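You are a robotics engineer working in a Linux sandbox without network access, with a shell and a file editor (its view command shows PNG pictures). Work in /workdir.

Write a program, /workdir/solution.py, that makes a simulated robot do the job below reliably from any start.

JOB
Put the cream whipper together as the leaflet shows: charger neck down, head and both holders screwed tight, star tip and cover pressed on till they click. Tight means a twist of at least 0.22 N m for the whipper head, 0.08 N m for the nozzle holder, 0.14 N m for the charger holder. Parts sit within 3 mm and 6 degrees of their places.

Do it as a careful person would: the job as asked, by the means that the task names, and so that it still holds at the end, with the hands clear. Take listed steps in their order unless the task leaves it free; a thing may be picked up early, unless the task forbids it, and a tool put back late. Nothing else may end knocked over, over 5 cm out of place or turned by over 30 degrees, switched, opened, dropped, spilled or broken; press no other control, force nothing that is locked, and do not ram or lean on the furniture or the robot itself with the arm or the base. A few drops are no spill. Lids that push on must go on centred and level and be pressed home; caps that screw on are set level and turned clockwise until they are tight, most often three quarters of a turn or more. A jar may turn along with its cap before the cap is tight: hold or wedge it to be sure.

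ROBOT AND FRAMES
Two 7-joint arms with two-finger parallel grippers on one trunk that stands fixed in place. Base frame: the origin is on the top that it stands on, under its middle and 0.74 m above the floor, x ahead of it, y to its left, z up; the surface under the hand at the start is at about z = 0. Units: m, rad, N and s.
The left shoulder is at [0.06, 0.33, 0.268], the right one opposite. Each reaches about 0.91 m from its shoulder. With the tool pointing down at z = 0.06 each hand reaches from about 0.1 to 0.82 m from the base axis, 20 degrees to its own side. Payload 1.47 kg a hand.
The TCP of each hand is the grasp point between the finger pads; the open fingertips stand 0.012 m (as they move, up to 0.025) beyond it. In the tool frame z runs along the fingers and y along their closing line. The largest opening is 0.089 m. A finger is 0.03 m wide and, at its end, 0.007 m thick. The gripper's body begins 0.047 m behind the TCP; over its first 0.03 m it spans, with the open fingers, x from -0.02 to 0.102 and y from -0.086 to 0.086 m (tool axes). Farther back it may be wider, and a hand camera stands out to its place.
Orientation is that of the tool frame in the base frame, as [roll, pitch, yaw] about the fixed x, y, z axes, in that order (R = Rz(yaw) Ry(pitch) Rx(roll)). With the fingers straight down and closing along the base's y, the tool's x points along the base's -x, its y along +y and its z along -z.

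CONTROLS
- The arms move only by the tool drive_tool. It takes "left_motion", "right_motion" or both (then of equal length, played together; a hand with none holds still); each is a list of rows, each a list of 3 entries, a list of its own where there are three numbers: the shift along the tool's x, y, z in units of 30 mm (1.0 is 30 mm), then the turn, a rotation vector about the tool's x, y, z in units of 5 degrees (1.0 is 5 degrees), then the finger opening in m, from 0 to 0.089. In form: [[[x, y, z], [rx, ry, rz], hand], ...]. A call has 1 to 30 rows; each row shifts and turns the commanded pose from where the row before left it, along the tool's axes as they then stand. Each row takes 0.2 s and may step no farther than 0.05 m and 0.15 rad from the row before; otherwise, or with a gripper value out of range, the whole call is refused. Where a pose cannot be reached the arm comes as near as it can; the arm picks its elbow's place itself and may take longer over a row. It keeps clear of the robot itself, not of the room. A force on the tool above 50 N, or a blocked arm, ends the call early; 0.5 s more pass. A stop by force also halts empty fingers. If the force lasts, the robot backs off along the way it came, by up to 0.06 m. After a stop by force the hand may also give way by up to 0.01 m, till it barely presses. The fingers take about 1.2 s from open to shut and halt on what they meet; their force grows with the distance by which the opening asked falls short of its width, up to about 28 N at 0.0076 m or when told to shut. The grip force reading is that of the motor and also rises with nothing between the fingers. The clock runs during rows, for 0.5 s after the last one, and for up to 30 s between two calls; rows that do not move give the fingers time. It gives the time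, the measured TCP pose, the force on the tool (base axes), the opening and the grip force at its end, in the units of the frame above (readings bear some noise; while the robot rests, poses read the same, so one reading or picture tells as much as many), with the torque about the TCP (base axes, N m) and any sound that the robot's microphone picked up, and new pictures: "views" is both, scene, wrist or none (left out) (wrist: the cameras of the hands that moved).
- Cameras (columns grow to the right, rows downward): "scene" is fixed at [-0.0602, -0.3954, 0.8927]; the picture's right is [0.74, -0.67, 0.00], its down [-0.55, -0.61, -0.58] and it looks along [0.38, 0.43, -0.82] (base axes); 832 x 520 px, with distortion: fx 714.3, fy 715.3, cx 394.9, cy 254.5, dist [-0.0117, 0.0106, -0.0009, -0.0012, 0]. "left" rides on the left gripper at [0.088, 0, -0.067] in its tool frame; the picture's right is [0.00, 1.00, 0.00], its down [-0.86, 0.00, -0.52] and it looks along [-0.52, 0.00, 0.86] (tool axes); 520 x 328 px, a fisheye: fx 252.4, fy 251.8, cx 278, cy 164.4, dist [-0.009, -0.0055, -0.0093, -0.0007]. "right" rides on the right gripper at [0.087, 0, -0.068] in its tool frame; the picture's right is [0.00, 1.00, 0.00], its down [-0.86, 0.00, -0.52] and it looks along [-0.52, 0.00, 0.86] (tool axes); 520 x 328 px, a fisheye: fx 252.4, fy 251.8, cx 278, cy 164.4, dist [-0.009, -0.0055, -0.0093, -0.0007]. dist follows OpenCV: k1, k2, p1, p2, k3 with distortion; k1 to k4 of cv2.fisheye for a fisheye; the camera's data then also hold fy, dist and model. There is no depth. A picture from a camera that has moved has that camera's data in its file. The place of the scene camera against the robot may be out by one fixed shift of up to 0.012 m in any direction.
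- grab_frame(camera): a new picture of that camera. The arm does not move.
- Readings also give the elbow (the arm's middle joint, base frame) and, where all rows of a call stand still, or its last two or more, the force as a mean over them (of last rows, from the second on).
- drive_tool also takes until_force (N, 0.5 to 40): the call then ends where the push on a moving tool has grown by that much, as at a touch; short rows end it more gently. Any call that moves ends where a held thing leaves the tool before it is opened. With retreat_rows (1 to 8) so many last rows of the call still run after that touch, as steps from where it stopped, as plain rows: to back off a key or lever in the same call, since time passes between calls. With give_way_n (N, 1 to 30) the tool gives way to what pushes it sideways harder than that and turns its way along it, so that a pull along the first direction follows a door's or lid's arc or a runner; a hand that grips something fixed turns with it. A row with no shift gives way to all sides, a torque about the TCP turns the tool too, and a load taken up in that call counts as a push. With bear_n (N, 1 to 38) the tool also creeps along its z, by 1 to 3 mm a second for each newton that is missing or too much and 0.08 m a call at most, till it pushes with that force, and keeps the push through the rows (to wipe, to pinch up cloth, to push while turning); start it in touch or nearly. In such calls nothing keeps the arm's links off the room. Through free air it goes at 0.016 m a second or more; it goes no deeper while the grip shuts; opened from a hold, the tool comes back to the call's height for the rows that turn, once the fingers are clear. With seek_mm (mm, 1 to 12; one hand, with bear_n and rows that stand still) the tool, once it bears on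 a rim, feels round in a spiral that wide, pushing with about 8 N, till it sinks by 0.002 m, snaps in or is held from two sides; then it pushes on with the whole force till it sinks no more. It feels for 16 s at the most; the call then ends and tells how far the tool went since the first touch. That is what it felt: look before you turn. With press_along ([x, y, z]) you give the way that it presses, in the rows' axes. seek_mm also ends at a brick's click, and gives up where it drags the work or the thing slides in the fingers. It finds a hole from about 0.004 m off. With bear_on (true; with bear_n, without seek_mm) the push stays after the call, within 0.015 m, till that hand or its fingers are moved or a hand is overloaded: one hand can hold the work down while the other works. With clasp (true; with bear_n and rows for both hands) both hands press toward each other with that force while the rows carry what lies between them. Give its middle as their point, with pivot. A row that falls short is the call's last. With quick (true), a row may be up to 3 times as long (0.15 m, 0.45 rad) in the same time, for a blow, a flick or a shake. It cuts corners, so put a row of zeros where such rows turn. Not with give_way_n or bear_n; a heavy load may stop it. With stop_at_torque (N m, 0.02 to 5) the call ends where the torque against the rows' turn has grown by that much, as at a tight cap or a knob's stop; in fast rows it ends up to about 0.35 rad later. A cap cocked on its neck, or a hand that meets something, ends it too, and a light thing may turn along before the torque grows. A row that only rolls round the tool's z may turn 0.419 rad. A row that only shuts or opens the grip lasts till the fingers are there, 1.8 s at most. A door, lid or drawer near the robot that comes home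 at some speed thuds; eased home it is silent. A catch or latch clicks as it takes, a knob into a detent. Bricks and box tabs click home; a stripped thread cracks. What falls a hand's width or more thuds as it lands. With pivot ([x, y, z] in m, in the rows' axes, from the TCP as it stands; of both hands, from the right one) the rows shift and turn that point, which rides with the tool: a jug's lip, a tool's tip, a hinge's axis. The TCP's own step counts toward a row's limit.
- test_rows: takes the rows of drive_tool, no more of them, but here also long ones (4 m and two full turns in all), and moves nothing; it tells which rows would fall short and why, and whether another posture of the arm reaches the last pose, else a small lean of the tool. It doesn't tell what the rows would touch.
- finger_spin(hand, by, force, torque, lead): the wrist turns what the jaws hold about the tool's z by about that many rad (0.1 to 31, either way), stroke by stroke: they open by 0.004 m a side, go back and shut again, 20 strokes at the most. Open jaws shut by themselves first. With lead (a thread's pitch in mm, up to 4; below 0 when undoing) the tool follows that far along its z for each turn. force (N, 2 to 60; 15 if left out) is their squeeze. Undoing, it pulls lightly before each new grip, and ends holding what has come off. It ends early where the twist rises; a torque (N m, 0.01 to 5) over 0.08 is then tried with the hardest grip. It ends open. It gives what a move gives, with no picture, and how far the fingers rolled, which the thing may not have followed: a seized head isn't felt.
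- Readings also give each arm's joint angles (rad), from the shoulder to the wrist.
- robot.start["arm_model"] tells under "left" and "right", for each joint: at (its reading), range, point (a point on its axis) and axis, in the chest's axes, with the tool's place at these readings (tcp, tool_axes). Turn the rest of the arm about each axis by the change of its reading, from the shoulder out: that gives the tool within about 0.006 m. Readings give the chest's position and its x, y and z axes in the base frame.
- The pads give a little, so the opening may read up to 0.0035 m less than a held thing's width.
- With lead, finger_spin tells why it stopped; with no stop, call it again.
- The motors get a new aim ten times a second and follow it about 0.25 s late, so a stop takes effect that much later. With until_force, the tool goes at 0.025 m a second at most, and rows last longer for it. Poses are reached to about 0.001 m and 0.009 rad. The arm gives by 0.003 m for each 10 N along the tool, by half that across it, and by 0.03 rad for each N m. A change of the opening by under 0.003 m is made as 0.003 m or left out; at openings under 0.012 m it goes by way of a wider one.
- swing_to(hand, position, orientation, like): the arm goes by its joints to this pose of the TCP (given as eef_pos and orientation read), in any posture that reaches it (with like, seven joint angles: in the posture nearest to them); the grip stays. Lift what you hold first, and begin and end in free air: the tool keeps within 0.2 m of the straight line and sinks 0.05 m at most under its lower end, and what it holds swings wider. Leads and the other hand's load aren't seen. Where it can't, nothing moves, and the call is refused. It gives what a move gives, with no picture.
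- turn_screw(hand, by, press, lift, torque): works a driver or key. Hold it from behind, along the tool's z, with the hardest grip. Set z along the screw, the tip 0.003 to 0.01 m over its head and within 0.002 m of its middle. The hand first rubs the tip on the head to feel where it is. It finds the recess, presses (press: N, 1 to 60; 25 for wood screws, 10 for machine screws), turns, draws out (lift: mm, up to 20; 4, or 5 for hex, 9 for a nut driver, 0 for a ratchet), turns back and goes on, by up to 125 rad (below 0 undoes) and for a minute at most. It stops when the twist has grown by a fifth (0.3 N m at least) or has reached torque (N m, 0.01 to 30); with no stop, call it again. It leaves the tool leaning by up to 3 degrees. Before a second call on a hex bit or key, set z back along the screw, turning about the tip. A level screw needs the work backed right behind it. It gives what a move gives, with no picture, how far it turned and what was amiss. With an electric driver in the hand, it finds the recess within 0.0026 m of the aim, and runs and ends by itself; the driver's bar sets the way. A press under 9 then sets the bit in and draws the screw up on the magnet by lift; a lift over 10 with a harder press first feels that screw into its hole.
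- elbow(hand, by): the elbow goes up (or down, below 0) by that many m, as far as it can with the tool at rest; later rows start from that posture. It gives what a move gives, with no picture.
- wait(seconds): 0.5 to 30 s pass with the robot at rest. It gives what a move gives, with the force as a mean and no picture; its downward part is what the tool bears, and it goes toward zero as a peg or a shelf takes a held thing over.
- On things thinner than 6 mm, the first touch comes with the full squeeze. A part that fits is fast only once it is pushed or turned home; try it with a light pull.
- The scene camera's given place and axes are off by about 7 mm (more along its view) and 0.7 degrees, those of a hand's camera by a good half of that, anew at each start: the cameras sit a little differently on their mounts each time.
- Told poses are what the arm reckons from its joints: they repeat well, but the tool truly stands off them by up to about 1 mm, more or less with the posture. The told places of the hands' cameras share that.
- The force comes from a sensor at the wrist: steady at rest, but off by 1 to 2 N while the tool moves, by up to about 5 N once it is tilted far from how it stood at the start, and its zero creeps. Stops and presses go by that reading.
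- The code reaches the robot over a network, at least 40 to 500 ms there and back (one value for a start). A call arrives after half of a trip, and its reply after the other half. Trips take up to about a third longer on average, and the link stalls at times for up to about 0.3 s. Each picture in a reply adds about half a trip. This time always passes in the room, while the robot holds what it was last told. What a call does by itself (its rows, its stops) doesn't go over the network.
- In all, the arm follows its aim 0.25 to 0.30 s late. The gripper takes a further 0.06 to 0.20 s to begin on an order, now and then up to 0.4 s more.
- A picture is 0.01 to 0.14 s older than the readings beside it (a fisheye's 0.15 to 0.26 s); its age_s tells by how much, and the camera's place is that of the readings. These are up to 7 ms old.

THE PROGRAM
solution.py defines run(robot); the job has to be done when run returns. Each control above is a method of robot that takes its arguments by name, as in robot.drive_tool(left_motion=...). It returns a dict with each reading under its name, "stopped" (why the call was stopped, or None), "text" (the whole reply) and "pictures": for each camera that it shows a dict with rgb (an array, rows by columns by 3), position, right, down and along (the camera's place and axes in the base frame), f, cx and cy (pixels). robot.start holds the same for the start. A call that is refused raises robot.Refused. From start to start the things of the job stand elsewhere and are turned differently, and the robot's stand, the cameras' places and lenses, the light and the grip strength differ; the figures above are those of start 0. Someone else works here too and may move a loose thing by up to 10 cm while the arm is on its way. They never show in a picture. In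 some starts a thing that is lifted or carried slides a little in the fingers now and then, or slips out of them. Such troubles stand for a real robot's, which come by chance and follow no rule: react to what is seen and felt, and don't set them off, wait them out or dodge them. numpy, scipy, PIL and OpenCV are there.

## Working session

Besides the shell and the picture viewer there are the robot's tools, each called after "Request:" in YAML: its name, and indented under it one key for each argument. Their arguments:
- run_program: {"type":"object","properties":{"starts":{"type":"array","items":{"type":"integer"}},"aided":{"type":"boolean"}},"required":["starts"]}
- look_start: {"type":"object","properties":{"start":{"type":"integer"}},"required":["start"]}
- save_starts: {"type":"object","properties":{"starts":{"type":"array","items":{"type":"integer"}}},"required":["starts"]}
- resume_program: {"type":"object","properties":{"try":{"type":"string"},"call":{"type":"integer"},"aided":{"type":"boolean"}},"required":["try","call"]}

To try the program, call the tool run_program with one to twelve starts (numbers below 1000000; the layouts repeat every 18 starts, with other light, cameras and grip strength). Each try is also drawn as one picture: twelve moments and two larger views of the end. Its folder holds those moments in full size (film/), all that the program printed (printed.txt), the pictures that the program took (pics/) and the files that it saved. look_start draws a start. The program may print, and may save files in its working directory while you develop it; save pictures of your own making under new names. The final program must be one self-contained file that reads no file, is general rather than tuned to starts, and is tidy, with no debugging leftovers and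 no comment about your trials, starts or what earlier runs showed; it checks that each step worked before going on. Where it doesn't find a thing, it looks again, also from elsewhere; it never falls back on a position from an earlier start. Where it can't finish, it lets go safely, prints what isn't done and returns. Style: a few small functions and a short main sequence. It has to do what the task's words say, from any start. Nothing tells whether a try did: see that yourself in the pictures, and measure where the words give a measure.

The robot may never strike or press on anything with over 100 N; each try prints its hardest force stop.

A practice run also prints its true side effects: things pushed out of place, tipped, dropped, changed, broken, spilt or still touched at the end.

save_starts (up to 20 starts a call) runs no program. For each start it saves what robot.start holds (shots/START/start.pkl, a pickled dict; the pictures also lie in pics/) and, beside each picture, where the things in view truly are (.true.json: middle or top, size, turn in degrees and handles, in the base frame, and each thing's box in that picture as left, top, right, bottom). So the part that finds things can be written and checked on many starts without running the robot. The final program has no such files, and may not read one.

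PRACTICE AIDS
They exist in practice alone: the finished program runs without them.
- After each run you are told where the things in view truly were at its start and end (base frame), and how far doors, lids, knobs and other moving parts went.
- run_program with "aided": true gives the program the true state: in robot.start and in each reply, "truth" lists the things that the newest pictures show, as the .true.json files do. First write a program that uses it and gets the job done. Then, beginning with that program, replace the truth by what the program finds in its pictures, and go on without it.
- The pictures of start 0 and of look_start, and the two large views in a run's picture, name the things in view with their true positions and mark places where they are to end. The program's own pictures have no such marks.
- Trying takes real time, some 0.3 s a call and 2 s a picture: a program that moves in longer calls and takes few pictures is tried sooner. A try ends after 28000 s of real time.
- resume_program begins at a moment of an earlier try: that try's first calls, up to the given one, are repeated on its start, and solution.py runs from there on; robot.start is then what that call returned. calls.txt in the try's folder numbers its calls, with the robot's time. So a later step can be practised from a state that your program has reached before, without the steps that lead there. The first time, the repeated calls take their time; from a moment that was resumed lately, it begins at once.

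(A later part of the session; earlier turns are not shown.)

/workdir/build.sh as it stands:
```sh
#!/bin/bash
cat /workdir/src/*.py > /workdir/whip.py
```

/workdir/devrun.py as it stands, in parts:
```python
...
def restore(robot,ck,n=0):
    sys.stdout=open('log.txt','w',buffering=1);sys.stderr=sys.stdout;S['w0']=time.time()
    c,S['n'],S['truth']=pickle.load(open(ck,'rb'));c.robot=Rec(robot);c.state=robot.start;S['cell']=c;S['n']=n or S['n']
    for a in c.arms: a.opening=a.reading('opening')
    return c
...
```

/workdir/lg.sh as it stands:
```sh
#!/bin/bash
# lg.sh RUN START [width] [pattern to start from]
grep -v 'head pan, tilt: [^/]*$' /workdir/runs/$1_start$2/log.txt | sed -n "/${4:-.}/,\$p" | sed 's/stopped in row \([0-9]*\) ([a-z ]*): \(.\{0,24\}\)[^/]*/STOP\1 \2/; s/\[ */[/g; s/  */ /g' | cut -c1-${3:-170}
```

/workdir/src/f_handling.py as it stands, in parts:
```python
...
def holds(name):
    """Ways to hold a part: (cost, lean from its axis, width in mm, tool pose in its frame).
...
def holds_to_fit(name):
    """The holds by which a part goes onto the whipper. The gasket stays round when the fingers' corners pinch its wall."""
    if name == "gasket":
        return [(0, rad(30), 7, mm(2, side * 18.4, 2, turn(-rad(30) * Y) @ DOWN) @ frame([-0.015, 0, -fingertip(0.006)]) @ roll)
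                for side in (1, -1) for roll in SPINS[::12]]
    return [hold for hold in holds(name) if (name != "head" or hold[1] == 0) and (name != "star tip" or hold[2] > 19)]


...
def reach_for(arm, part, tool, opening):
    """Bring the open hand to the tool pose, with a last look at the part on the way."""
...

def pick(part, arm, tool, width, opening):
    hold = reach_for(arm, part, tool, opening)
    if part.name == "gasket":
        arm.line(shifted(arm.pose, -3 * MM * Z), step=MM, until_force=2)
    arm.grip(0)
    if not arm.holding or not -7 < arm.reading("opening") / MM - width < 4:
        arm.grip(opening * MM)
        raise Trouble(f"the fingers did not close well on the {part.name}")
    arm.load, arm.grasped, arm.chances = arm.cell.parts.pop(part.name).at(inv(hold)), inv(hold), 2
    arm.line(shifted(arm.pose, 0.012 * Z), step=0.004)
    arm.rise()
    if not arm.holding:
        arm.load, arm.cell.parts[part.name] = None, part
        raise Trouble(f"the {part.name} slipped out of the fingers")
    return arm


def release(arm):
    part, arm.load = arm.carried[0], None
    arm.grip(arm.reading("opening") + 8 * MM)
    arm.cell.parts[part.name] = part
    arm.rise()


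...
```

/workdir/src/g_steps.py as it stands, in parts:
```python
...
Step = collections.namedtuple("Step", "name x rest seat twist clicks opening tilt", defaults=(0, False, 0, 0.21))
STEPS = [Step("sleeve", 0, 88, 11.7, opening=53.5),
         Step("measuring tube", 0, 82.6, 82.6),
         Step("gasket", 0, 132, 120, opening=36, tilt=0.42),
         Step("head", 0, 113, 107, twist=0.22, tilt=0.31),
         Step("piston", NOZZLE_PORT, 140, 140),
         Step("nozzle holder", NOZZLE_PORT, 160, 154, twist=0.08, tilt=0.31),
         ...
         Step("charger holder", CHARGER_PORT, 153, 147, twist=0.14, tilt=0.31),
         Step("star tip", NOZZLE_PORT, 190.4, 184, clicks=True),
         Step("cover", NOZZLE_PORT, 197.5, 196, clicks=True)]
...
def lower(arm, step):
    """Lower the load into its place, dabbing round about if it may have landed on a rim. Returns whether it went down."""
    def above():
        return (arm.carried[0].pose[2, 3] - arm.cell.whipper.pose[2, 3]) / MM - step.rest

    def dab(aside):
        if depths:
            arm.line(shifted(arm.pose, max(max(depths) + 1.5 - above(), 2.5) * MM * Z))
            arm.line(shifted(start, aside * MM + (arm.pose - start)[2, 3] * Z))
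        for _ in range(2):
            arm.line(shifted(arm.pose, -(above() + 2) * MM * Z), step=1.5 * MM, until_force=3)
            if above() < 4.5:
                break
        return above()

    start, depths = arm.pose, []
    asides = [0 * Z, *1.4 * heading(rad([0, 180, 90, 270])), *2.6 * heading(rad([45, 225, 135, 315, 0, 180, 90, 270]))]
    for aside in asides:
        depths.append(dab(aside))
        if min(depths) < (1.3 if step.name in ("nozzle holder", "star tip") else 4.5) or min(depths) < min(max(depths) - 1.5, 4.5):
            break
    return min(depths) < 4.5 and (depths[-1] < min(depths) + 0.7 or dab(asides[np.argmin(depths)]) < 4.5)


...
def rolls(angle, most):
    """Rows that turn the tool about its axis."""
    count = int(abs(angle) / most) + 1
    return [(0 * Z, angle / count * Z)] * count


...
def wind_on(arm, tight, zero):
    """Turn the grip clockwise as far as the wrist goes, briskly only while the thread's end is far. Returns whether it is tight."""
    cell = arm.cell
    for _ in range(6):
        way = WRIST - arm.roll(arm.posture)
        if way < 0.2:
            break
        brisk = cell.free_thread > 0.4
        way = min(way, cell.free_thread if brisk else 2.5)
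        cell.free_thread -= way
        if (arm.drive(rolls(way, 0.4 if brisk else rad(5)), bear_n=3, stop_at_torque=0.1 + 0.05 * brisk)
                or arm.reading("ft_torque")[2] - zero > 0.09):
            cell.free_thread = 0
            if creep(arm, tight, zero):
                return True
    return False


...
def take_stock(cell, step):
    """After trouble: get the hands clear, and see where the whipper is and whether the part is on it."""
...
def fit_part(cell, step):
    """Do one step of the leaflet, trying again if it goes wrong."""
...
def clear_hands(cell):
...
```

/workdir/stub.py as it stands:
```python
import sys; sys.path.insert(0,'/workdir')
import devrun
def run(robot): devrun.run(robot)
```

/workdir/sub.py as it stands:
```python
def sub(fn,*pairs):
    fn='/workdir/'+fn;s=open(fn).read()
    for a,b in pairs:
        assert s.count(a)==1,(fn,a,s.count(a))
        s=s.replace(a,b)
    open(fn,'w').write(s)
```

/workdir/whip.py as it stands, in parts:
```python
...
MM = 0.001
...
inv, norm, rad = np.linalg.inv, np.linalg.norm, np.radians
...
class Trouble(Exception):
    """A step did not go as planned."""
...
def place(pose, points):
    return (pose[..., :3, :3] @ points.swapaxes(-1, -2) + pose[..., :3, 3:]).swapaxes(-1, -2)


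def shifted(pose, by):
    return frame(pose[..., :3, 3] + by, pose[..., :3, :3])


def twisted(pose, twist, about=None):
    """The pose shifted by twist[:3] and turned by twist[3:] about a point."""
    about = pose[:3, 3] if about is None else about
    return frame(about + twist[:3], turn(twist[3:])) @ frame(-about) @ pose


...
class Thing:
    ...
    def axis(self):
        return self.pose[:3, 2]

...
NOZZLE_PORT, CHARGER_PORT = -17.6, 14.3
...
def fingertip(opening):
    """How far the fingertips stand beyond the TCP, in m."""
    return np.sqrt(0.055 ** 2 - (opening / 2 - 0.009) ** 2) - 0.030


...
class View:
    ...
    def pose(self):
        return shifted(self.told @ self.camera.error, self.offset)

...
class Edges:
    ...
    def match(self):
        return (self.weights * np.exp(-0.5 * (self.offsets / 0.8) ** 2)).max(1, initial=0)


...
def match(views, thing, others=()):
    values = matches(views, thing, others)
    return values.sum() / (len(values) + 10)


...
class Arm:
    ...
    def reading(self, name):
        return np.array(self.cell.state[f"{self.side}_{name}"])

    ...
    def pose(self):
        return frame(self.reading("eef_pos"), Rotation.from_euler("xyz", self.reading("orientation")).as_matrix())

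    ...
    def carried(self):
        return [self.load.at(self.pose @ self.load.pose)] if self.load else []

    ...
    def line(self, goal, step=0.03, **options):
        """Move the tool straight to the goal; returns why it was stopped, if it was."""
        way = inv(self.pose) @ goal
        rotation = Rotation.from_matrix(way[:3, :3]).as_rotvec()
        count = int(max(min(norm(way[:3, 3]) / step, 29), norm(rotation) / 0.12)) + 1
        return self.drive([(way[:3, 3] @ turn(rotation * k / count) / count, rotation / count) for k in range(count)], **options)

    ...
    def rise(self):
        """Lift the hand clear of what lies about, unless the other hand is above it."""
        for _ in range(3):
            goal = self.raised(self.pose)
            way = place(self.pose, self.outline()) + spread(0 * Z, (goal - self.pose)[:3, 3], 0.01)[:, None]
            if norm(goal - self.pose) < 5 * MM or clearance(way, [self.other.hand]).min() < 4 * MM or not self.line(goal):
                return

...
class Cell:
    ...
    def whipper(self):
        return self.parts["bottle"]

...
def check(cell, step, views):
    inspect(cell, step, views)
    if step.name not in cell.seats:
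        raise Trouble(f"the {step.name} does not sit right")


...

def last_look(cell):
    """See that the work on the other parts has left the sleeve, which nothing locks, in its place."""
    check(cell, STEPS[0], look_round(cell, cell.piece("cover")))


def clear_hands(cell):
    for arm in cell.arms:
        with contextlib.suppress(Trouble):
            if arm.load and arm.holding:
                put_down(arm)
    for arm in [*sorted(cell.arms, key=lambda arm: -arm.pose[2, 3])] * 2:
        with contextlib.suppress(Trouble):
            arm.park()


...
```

View /workdir/v/s.png

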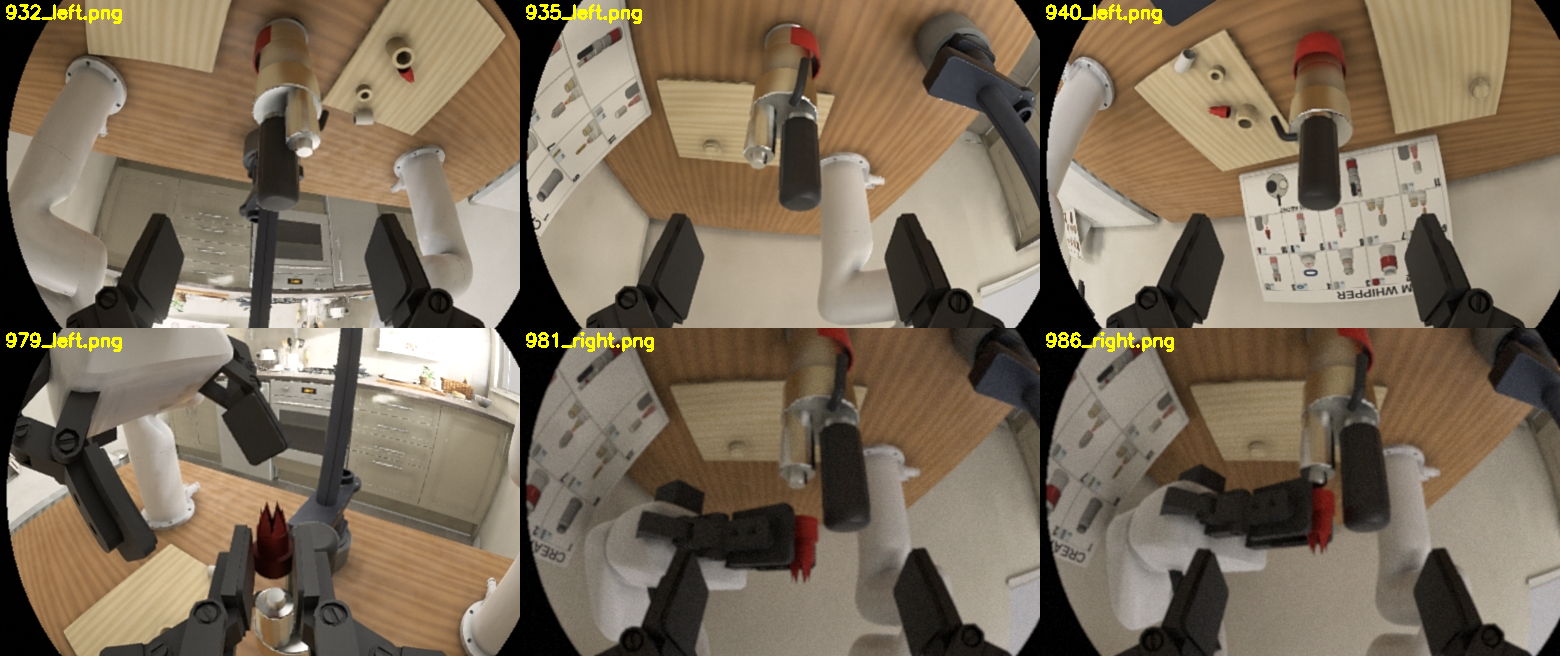

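Request:
resume_program:
  try: "068_start2002"
  call: 853
  aided: true

```text
start 2002: the program ran to its end; ended at 1647 s after 1 calls; force stops 0; side effects: none; picture: runs/079_start2002/film.png
truly, at the start (base frame, m): whipper bottle middle [0.213, 0.053, 0.059], turned -79.0 degrees; grip sleeve middle [0.222, 0.181, 0.032], turned 75.0 degrees; measuring tube middle [0.078, 0.223, 0.019], turned -84.0 degrees; gasket middle [0.32, 0.28, 0.022], turned 90.0 degrees; valve piston middle [0.405, -0.065, 0.019], turned 164.0 degrees; cream charger middle [0.249, -0.217, 0.042], turned -22.0 degrees; whipper head middle [0.318, 0.11, 0.033], turned -168.0 degrees; nozzle holder middle [0.352, -0.229, 0.021], turned -170.0 degrees; charger holder middle [0.323, -0.132, 0.024], turned 63.0 degrees; star tip middle [0.236, -0.12, 0.017], turned -24.0 degrees; tip cover middle [0.131, -0.108, 0.019], turned -95.0 degrees; leaflet middle [0.525, -0.003, 0.133], turned -90.0 degrees; drying board middle [0.265, 0.23, 0.012], turned -90.0 degrees; drying board middle [0.262, -0.135, 0.019], turned -90.0 degrees
truly, at the end (base frame, m): whipper bottle middle [0.21, 0.057, 0.059], turned -86.0 degrees; grip sleeve middle [0.21, 0.057, 0.034], turned 66.0 degrees; whipper head middle [0.207, 0.047, 0.135], turned 163.0 degrees; nozzle holder middle [0.227, 0.052, 0.173], turned 24.0 degrees; charger holder middle [0.196, 0.061, 0.182], turned 1.0 degrees; star tip middle [0.236, -0.12, 0.017], turned -24.0 degrees; tip cover middle [0.037, -0.115, 0.01], turned -172.0 degrees; drying board middle [0.265, 0.23, 0.012], turned -90.0 degrees; drying board middle [0.262, -0.135, 0.019], turned -90.0 degrees; leaflet middle [0.525, -0.003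, 0.133], turned -90.0 degrees
[0, 0, -25, 152, 0, 0]
```

Request:
resume_program:
  try: "068_start2002"
  call: 860
  aided: true

```text
start 2002: the program ran to its end; ended at 1661 s after 1 calls; force stops 0; side effects: none; picture: runs/080_start2002/film.png
truly, at the start (base frame, m): whipper bottle middle [0.213, 0.053, 0.059], turned -79.0 degrees; grip sleeve middle [0.222, 0.181, 0.032], turned 75.0 degrees; measuring tube middle [0.078, 0.223, 0.019], turned -84.0 degrees; gasket middle [0.32, 0.28, 0.022], turned 90.0 degrees; valve piston middle [0.405, -0.065, 0.019], turned 164.0 degrees; cream charger middle [0.249, -0.217, 0.042], turned -22.0 degrees; whipper head middle [0.318, 0.11, 0.033], turned -168.0 degrees; nozzle holder middle [0.352, -0.229, 0.021], turned -170.0 degrees; charger holder middle [0.323, -0.132, 0.024], turned 63.0 degrees; star tip middle [0.236, -0.12, 0.017], turned -24.0 degrees; tip cover middle [0.131, -0.108, 0.019], turned -95.0 degrees; leaflet middle [0.525, -0.003, 0.133], turned -90.0 degrees; drying board middle [0.265, 0.23, 0.012], turned -90.0 degrees; drying board middle [0.262, -0.135, 0.019], turned -90.0 degrees
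truly, at the end (base frame, m): whipper bottle middle [0.21, 0.057, 0.059], turned -86.0 degrees; grip sleeve middle [0.21, 0.057, 0.034], turned 66.0 degrees; whipper head middle [0.207, 0.047, 0.135], turned 163.0 degrees; nozzle holder middle [0.227, 0.052, 0.173], turned 24.0 degrees; charger holder middle [0.196, 0.061, 0.182], turned 1.0 degrees; star tip middle [0.236, -0.12, 0.017], turned -24.0 degrees
[0, 0, -25, 152, 0, 0]
```

Request:
resume_program:
  try: "068_start2002"
  call: 864
  aided: true

```text
start 2002: the program ran to its end; ended at 1671 s after 1 calls; force stops 0; side effects: none; picture: runs/081_start2002/film.png
truly, at the start (base frame, m): whipper bottle middle [0.213, 0.053, 0.059], turned -79.0 degrees; grip sleeve middle [0.222, 0.181, 0.032], turned 75.0 degrees; measuring tube middle [0.078, 0.223, 0.019], turned -84.0 degrees; gasket middle [0.32, 0.28, 0.022], turned 90.0 degrees; valve piston middle [0.405, -0.065, 0.019], turned 164.0 degrees; cream charger middle [0.249, -0.217, 0.042], turned -22.0 degrees; whipper head middle [0.318, 0.11, 0.033], turned -168.0 degrees; nozzle holder middle [0.352, -0.229, 0.021], turned -170.0 degrees; charger holder middle [0.323, -0.132, 0.024], turned 63.0 degrees; star tip middle [0.236, -0.12, 0.017], turned -24.0 degrees; tip cover middle [0.131, -0.108, 0.019], turned -95.0 degrees; leaflet middle [0.525, -0.003, 0.133], turned -90.0 degrees; drying board middle [0.265, 0.23, 0.012], turned -90.0 degrees; drying board middle [0.262, -0.135, 0.019], turned -90.0 degrees
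truly, at the end (base frame, m): whipper bottle middle [0.21, 0.057, 0.059], turned -86.0 degrees; grip sleeve middle [0.21, 0.057, 0.034], turned 66.0 degrees; whipper head middle [0.207, 0.047, 0.135], turned 163.0 degrees; nozzle holder middle [0.227, 0.052, 0.173], turned 24.0 degrees; charger holder middle [0.196, 0.061, 0.182], turned 1.0 degrees; star tip middle [0.236, -0.12, 0.017], turned -24.0 degrees; tip cover middle [0.037, -0.115, 0.01], turned -172.0 degrees; drying board middle [0.265, 0.23, 0.012], turned -90.0 degrees; leaflet middle [0.525, -0.003, 0.133], turned -90.0 degrees; drying board middle [0.262, -0.135, 0.019], turned -90.0 degrees
[0, 0, -25, 152, 0, 0]
```

```bash
cd /workdir && python3 - <<'E'
import cv2,numpy as np
a=[cv2.imread('runs/068_start1005/'+f) for f in ('o0943_find_in_hand_star_tip.jpg','o0983_inspect_star_tip.jpg')]
cv2.imwrite('v/s.png',cv2.resize(np.hstack(a),None,fx=1.25,fy=1.25))
E
for r in runs/04[79]_start*/ runs/050_start*/ runs/068_start*/; do awk -v r=$r '/^=== star tip/{f=1} /^=== cover/{f=0} f&&/plan star/{p=$5" "$6} f&&/ lower /{n=substr($1,2); print p, $4, "calls",n-l} f&&/find_in_hand/{l=substr($1,2)}' $r/log.txt; done | sort | paste - - - | cut -c1-130
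```

```text
lean105 z13 z190.3 calls 1	lean105 z13 z190.4 calls 1	lean105 z13 z191.1 calls 1
lean105 z15 z190.7 calls 1	lean105 z15 z191.0 calls 1	lean105 z15 z191.4 calls 1
lean105 z15 z191.6 calls 1	lean15 z-3 z193.5 calls 40	lean15 z1 z191.1 calls 1
lean60 z-1 z191.3 calls 10	lean60 z-3 z193.0 calls 26	lean75 z9 z191.5 calls 1
lean90 z11 z189.4 calls 1	lean90 z11 z190.0 calls 1	lean90 z11 z190.1 calls 1
lean90 z11 z190.2 calls 1	lean90 z11 z190.2 calls 1	lean90 z11 z190.4 calls 1
lean90 z11 z190.5 calls 1	lean90 z11 z190.6 calls 1	lean90 z11 z190.7 calls 1
lean90 z11 z190.7 calls 1	lean90 z11 z190.8 calls 1	lean90 z11 z191.0 calls 1
lean90 z11 z191.2 calls 1	lean90 z11 z191.2 calls 7	lean90 z11 z191.3 calls 1
lean90 z11 z191.5 calls 1	lean90 z11 z191.5 calls 1	lean90 z13 z188.5 calls 1
lean90 z13 z189.2 calls 1	lean90 z13 z189.3 calls 1	lean90 z13 z190.0 calls 1
lean90 z13 z190.4 calls 1	lean90 z13 z191.1 calls 1	lean90 z13 z191.2 calls 1
lean90 z13 z191.2 calls 1	lean90 z13 z191.3 calls 1	lean90 z13 z191.4 calls 1
lean90 z13 z191.4 calls 7	lean90 z13 z191.6 calls 1	lean90 z13 z192.5 calls 37
```

View /workdir/v/s.png

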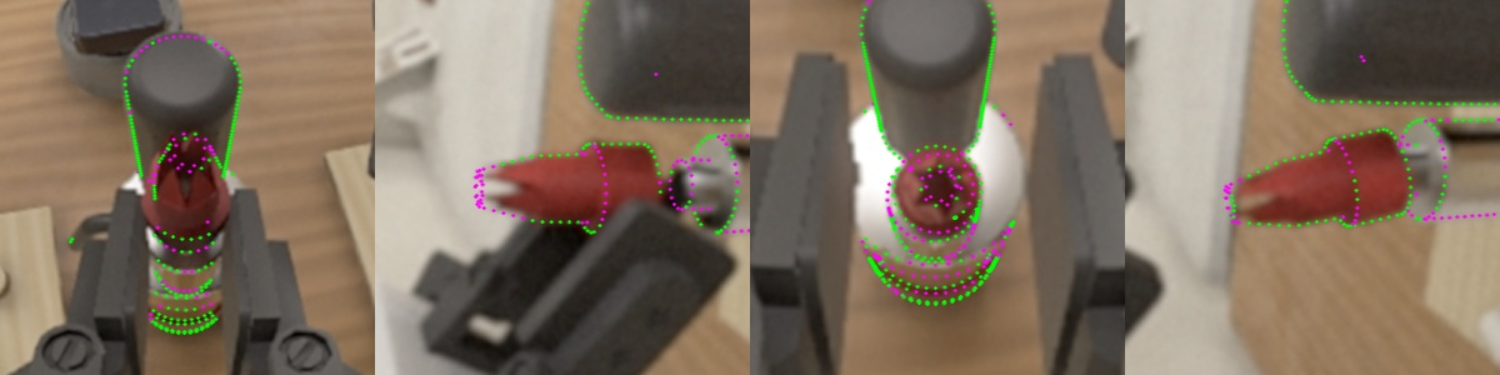

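```bash
cd /workdir && python3 - <<'E'
import glob,re,collections,numpy as np
d=collections.defaultdict(list)
for r in glob.glob('runs/0[56][08]_start*'):
    try: L=open(r+'/calls_full.txt').read().split('\n');lg=open(r+'/log.txt').read()
    except: continue
    F={int(m[1]):float(m[2].split()[-1]) for l in L if (m:=re.match(r' *#(\d+) .* F\[([^\]]*)\]',l))}
    who={int(m[1]):m[2] for l in L if (m:=re.match(r' *#(\d+) \S+ \S+ (\S+)',l))}
    for n,name in re.findall(r'#(\d+) picked ([a-z ]+) o',lg):
        n=int(n);k=n
        while who.get(k)=='pick': k-=1
        j=k+2+(name=='gasket')
        d[name].append(F[k]-F[j])
for k,v in d.items(): print(k,len(v),np.round(np.percentile(v,[0,50,95,100]),1))
E
grep -n "def twisted" -A8 src/a_geometry.py
```

```text
sleeve 23 [0.  0.3 0.6 0.8]
measuring tube 25 [-0.1  0.3  0.7  0.8]
gasket 22 [-0.3  0.1  0.5  0.5]
head 21 [1.4 1.8 2.  2. ]
piston 21 [-0.4  0.2  0.5  0.7]
nozzle holder 22 [-0.1  0.4  0.6  0.6]
charger 21 [0.1 0.5 0.8 0.8]
charger holder 24 [-0.1  0.4  0.6  0.6]
star tip 27 [-0.2  0.2  0.6  6.1]
cover 25 [-0.2  0.2  0.8  0.9]
69:def twisted(pose, twist, about=None):
70-    """The pose shifted by twist[:3] and turned by twist[3:] about a point."""
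71-    about = pose[:3, 3] if about is None else about
72-    return frame(about + twist[:3], turn(twist[3:])) @ frame(-about) @ pose
73-
74-
75-def grid(*ranges):
76-    return np.stack(np.meshgrid(*ranges, indexing="ij"), -1)
77-
```

```bash
cd /workdir && python3 - <<'E'
from sub import sub
sub('src/f_handling.py',
('''    """The holds by which a part goes onto the whipper. The gasket stays round when the fingers' corners pinch its wall."""
''','''    """The holds by which a part goes onto the whipper.

    The gasket stays round when the fingers' corners pinch its wall. Below the star tip's collar they would meet the nozzle holder.
    """
'''),
('''    return [hold for hold in holds(name) if (name != "head" or hold[1] == 0) and (name != "star tip" or hold[2] > 19)]
''','''    if name == "star tip":
        corners = np.outer([1, -1], 0.015 * X) + fingertip(0.019) * Z
        return [hold for hold in holds(name) if hold[2] > 19 and place(hold[3], corners)[:, 2].min() > -5 * MM]
    return [hold for hold in holds(name) if name != "head" or hold[1] == 0]
'''),
('''def pick(part, arm, tool, width, opening):
    hold = reach_for(arm, part, tool, opening)
''','''def lift_off(arm, unloaded):
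    """Lift the load a little. If it is jammed askew and takes the whipper along, set that down again and turn the load upright."""
    for _ in range(3):
        arm.line(shifted(arm.pose, 0.012 * Z), step=0.004)
        if unloaded - arm.reading("ft_force")[2] < 3.5:
            return
        arm.line(shifted(arm.pose, -0.012 * Z), step=0.004)
        part = arm.carried[0]
        arm.line(twisted(arm.pose, np.r_[0 * Z, np.cross(part.axis, Z)], part.pose[:3, 3]), step=MM, until_force=10)
    release(arm)
    raise Trouble(f"the {part.name} is stuck")


def pick(part, arm, tool, width, opening):
    hold, unloaded = reach_for(arm, part, tool, opening), arm.reading("ft_force")[2]
'''),
('''    arm.line(shifted(arm.pose, 0.012 * Z), step=0.004)
    arm.rise()
    if not arm.holding:''','''    lift_off(arm, unloaded)
    arm.rise()
    if not arm.holding:'''))
sub('src/g_steps.py',
('Step("star tip", NOZZLE_PORT, 190.4, 184, clicks=True)','Step("star tip", NOZZLE_PORT, 190.4, 184, clicks=True, tilt=0.16)'),
('''        if min(depths) < (1.3 if step.name in ("nozzle holder", "star tip") else 4.5) or min(depths) < min(max(depths) - 1.5, 4.5):
''','''        usual = sorted(depths)[len(depths) // 2]
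        if min(depths) < (1.3 if step.name in ("nozzle holder", "star tip") else 4.5) or min(depths) < min(usual - 1.5, 4.5):
'''),
('''    """Rows that turn the tool about its axis."""
    count = int(abs(angle) / most) + 1
    return [(0 * Z, angle / count * Z)] * count
''','''    """Rows that turn the tool about its axis, starting and ending gently."""
    rows = np.arange(int(abs(angle) / most) + 4)
    shares = np.minimum(np.minimum(rows, rows[::-1]) + 1, 4)
    return [(0 * Z, angle * share / shares.sum() * Z) for share in shares]
'''),
("cell.free_thread if brisk else 2.5)","cell.free_thread if brisk else 2.2)"),
("rolls(way, 0.4 if brisk else rad(5))","rolls(way, 0.3 if brisk else rad(5))"))
E
./build.sh; cat > solution.py <<'E'
import sys; sys.path.insert(0,'/workdir')
import devrun
from devrun import *
def run(robot):
    c=restore(robot,'/workdir/runs/068_start1005/ck_star_tip.pkl',1043)
    step=W.STEPS[8];c.parts.pop('star tip')
    try:
        W.take_stock(c,step);W.fit_part(c,step);W.clear_hands(c)
    except Exception: traceback.print_exc(file=sys.stdout)
E
grep -c REFUSED runs/068_start1005/log.txt; sed -n '1041,1043p' runs/068_start1005/calls.txt; grep -E "^ *#104[1-4] " runs/068_start1005/calls_full.txt | cut -c1-60
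```

```text
1
1041 1981.7 s wait
1042 1982.1 s grab_frame
1043 1986.2 s swing_to
  #1041 1980s w3577 look_round swing l  p[176.1  20.7 290.8]
  #1042 1982s w3578 look wait r {'seconds': 0.5} p[ 221.1 -5
  #1044 1986s w3584 take_stock swing l  p[340.5 266.1 336.8]
```

Request:
resume_program:
  try: "068_start1005"
  call: 1041
  aided: true

```text
start 1005: the program ran to its end; ended at 2276 s after 184 calls; force stops 0; side effects: none; picture: runs/082_start1005/film.png
truly, at the start (base frame, m): whipper bottle middle [0.206, 0.007, 0.059], turned -60.0 degrees; grip sleeve middle [0.118, 0.206, 0.029], turned -83.0 degrees; measuring tube middle [0.286, 0.364, 0.019], turned 156.0 degrees; gasket middle [0.32, 0.28, 0.022], turned 90.0 degrees; valve piston middle [0.267, -0.251, 0.028], turned -109.0 degrees; cream charger middle [0.306, -0.086, 0.042], turned 116.0 degrees; whipper head middle [0.376, 0.195, 0.038], turned 161.0 degrees; nozzle holder middle [0.339, -0.201, 0.02], turned 5.0 degrees; charger holder middle [0.133, -0.091, 0.024], turned -3.0 degrees; star tip middle [0.157, -0.245, 0.017], turned 168.0 degrees; tip cover middle [0.372, -0.163, 0.019], turned -25.0 degrees; leaflet middle [0.53, 0.03, 0.133], turned -90.0 degrees; drying board middle [0.265, 0.23, 0.012], turned -90.0 degrees; drying board middle [0.265, -0.17, 0.019], turned -90.0 degrees
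truly, at the end (base frame, m): whipper bottle middle [0.202, 0.009, 0.059], turned -66.0 degrees; grip sleeve middle [0.202, 0.009, 0.034], turned -47.0 degrees; cream charger middle [0.188, 0.012, 0.172], turned -2.0 degrees; whipper head middle [0.2, -0.001, 0.135], turned 169.0 degrees; nozzle holder middle [0.22, 0.006, 0.173], turned -25.0 degrees; charger holder middle [0.102, -0.263, 0.015], turned -131.0 degrees; star tip middle [0.22, 0.006, 0.202], turned -70.0 degrees; tip cover middle [0.372, -0.163, 0.019], turned -24.0 degrees
```

```bash
cd /workdir && ./lg.sh 082 1005 190 | head -40; grep -E "lift_off" runs/082_start1005/calls_full.txt | cut -c1-150; python3 - <<'E'
import cv2,glob,numpy as np
fs=sorted(glob.glob('/workdir/runs/082_start1005/film/*.png'));print([f[-12:] for f in fs[-4:]])
E
```

```text
 #1043 > take_stock
 note bottle 0.45 at[200.8 -1.9 109.6] err[-0.5 -0.6 1.1] tilt0/0
 #1059 review bottle cpu10
 #1059 inspect star tip 0.14 d[0.1 0.1 -0.4] err[55.4 240.6 194.4] tilt9/99 | whipper 0.45 d[-0.1 0. 0. ] err[-0.6 -0.6 0. ] tilt0/0 rel[-19.6 3. 193.6] tilt8.6
 note star tip 0.14 REJ at[218.4 1.6 211.4] err[55.4 240.6 194.4] tilt9/99
=== star tip #1059 t1985 wall36
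 #1096 TROUBLE the right arm finds no free way <fit_part>put_on>fetch>locate>survey>go>
 note star tip 0.53 at[161.7 -240. 17.1] err[-1.3 -1. 0.1] tilt99/99
 note bottle 0.45 at[199.9 -1.5 110.1] err[-1.8 -0.4 1.6] tilt0/0
 note cover 0.61 at[371.8 -163.7 19.5] err[-0.2 -0.7 0.5] tilt89/89
 #1116 survey cpu4
 note star tip 0.55 at[162.8 -239.8 18.2] err[-0.2 -0.8 1.2] tilt99/99
 #1126 review star tip cpu0
 plan star tip left lean105 z13 w19+16 cpu3
 route1 left cpu2 n0 reach_for
 #1136 sight star tip 0.62 d[-0.6 2.6 0. ] err[-1. 1.7 1.2] tilt99/99
 #1141 picked star tip o18.7
 #1152 find_in_hand star tip 0.49 d[0.2 0.3 -0.4] err[0.7 1.1 1.2] tilt0/1 | whipper 0.42 d[0.5 -0.4 0. ] err[0.8 1.1 0. ] tilt0/0 rel[-15.5 1.4 213.2] tilt0.1
 #1157 find_in_hand star tip 0.43 d[0.2 0.1 -0. ] err[1.8 1.2 0.5] tilt0/1 | whipper 0.42 d[0.2 0.3 0. ] err[1.8 2.1 0. ] tilt0/0 rel[-17.5 0.9 198.5] tilt0.3
 #1162 find_in_hand star tip 0.39 d[-0.1 0.1 -0.2] err[1.8 1.6 0.5] tilt0/1 | whipper 0.42 d[0. -0. 0.] err[1.8 2.2 0. ] tilt0/0 rel[-18.4 0.5 199.5] tilt0.2
 #1167 find_in_hand star tip 0.42 d[-0.1 0.3 -0.4] err[2.5 1.4 0.4] tilt0/1 | whipper 0.43 d[0.1 -0.1 0. ] err[1.9 2.5 0. ] tilt0/0 rel[-16.9 0.2 198.4] tilt0.2
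 #1168 lower True z191.1 F[1.2 -0.6 -1.1]
 #1177 push<15 clicked False z196.1
 #1183 inspect star tip 0.61 d[-0.1 -0. 0.2] err[1.5 1.8 0.5] tilt1/1 | whipper 0.40 d[-0.5 0.4 0. ] err[2.5 1.9 0. ] tilt0/0 rel[-17.2 -0.2 188.5] tilt0.6
 #1183 > press_home
 #1194 sight whipper 0.49 d[-3.9 -1.5 0. ] err[-1.5 0.4 0. ] tilt0/0
 #1207 2245s w414 nudge drive l p[218.6 4. 244.6] F[0.8 1.8 15.6] Mz0.010 o0.0 g22 j7 1.12 heard: snap
 #1213 push<37 clicked True z244.4
 #1225 inspect star tip 0.48 d[0. 0.1 -0.4] err[-0.9 0.1 1.5] tilt1/1 | whipper 0.43 d[1.4 0.3 -0. ] err[-0.1 0.7 0. ] tilt0/0 rel[-17.6 -0. 185.5] tilt1.0
  #1140 2142s w184 lift_off drive l  p[ 171.2 -241.4   55.2] F[ 1.2 -0.1 -0.9] Mz0.000 o18.7 g28 j7 0.03 
['08_1239s.png', '09_1536s.png', '10_1890s.png', '11_2276s.png']
```

```bash
cd /workdir && python3 - <<'E'
from sub import sub
s=open('src/g_steps.py').read()
a=s.index('def last_look');b=s.index('def clear_hands');c=s.index('def run(')
s=s[:a]+s[b:c]+s[a:b].replace('''    check(cell, STEPS[0]''','''    clear_hands(cell)
    check(cell, STEPS[0]''')+s[c:]
open('src/g_steps.py','w').write(s)
E
./build.sh; tail -36 whip.py | head -22; python3 -m pyflakes whip.py 2>&1 | head -3; cp stub.py solution.py; rm -rf src_ctx11; cp -r src src_ctx11; df -h /workdir | tail -1
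```

```text
    """Find the furniture and the parts, and have a close look at the bottle."""
    for tries in range(3):
        with contextlib.suppress(Trouble):
            survey(cell, again=tries > 0)
            return locate(cell, "bottle")
    raise Trouble("the work place is not made out")


def clear_hands(cell):
    for arm in cell.arms:
        with contextlib.suppress(Trouble):
            if arm.load and arm.holding:
                put_down(arm)
    for arm in [*sorted(cell.arms, key=lambda arm: -arm.pose[2, 3])] * 2:
        with contextlib.suppress(Trouble):
            arm.park()


def last_look(cell):
    """See that the work on the other parts has left the sleeve, which nothing locks, in its place."""
    clear_hands(cell)
    check(cell, STEPS[0], look_round(cell, cell.piece("cover")))
python3.13: No module named pyflakes
/dev/vda        252G  6.6G   75G   9% /
```

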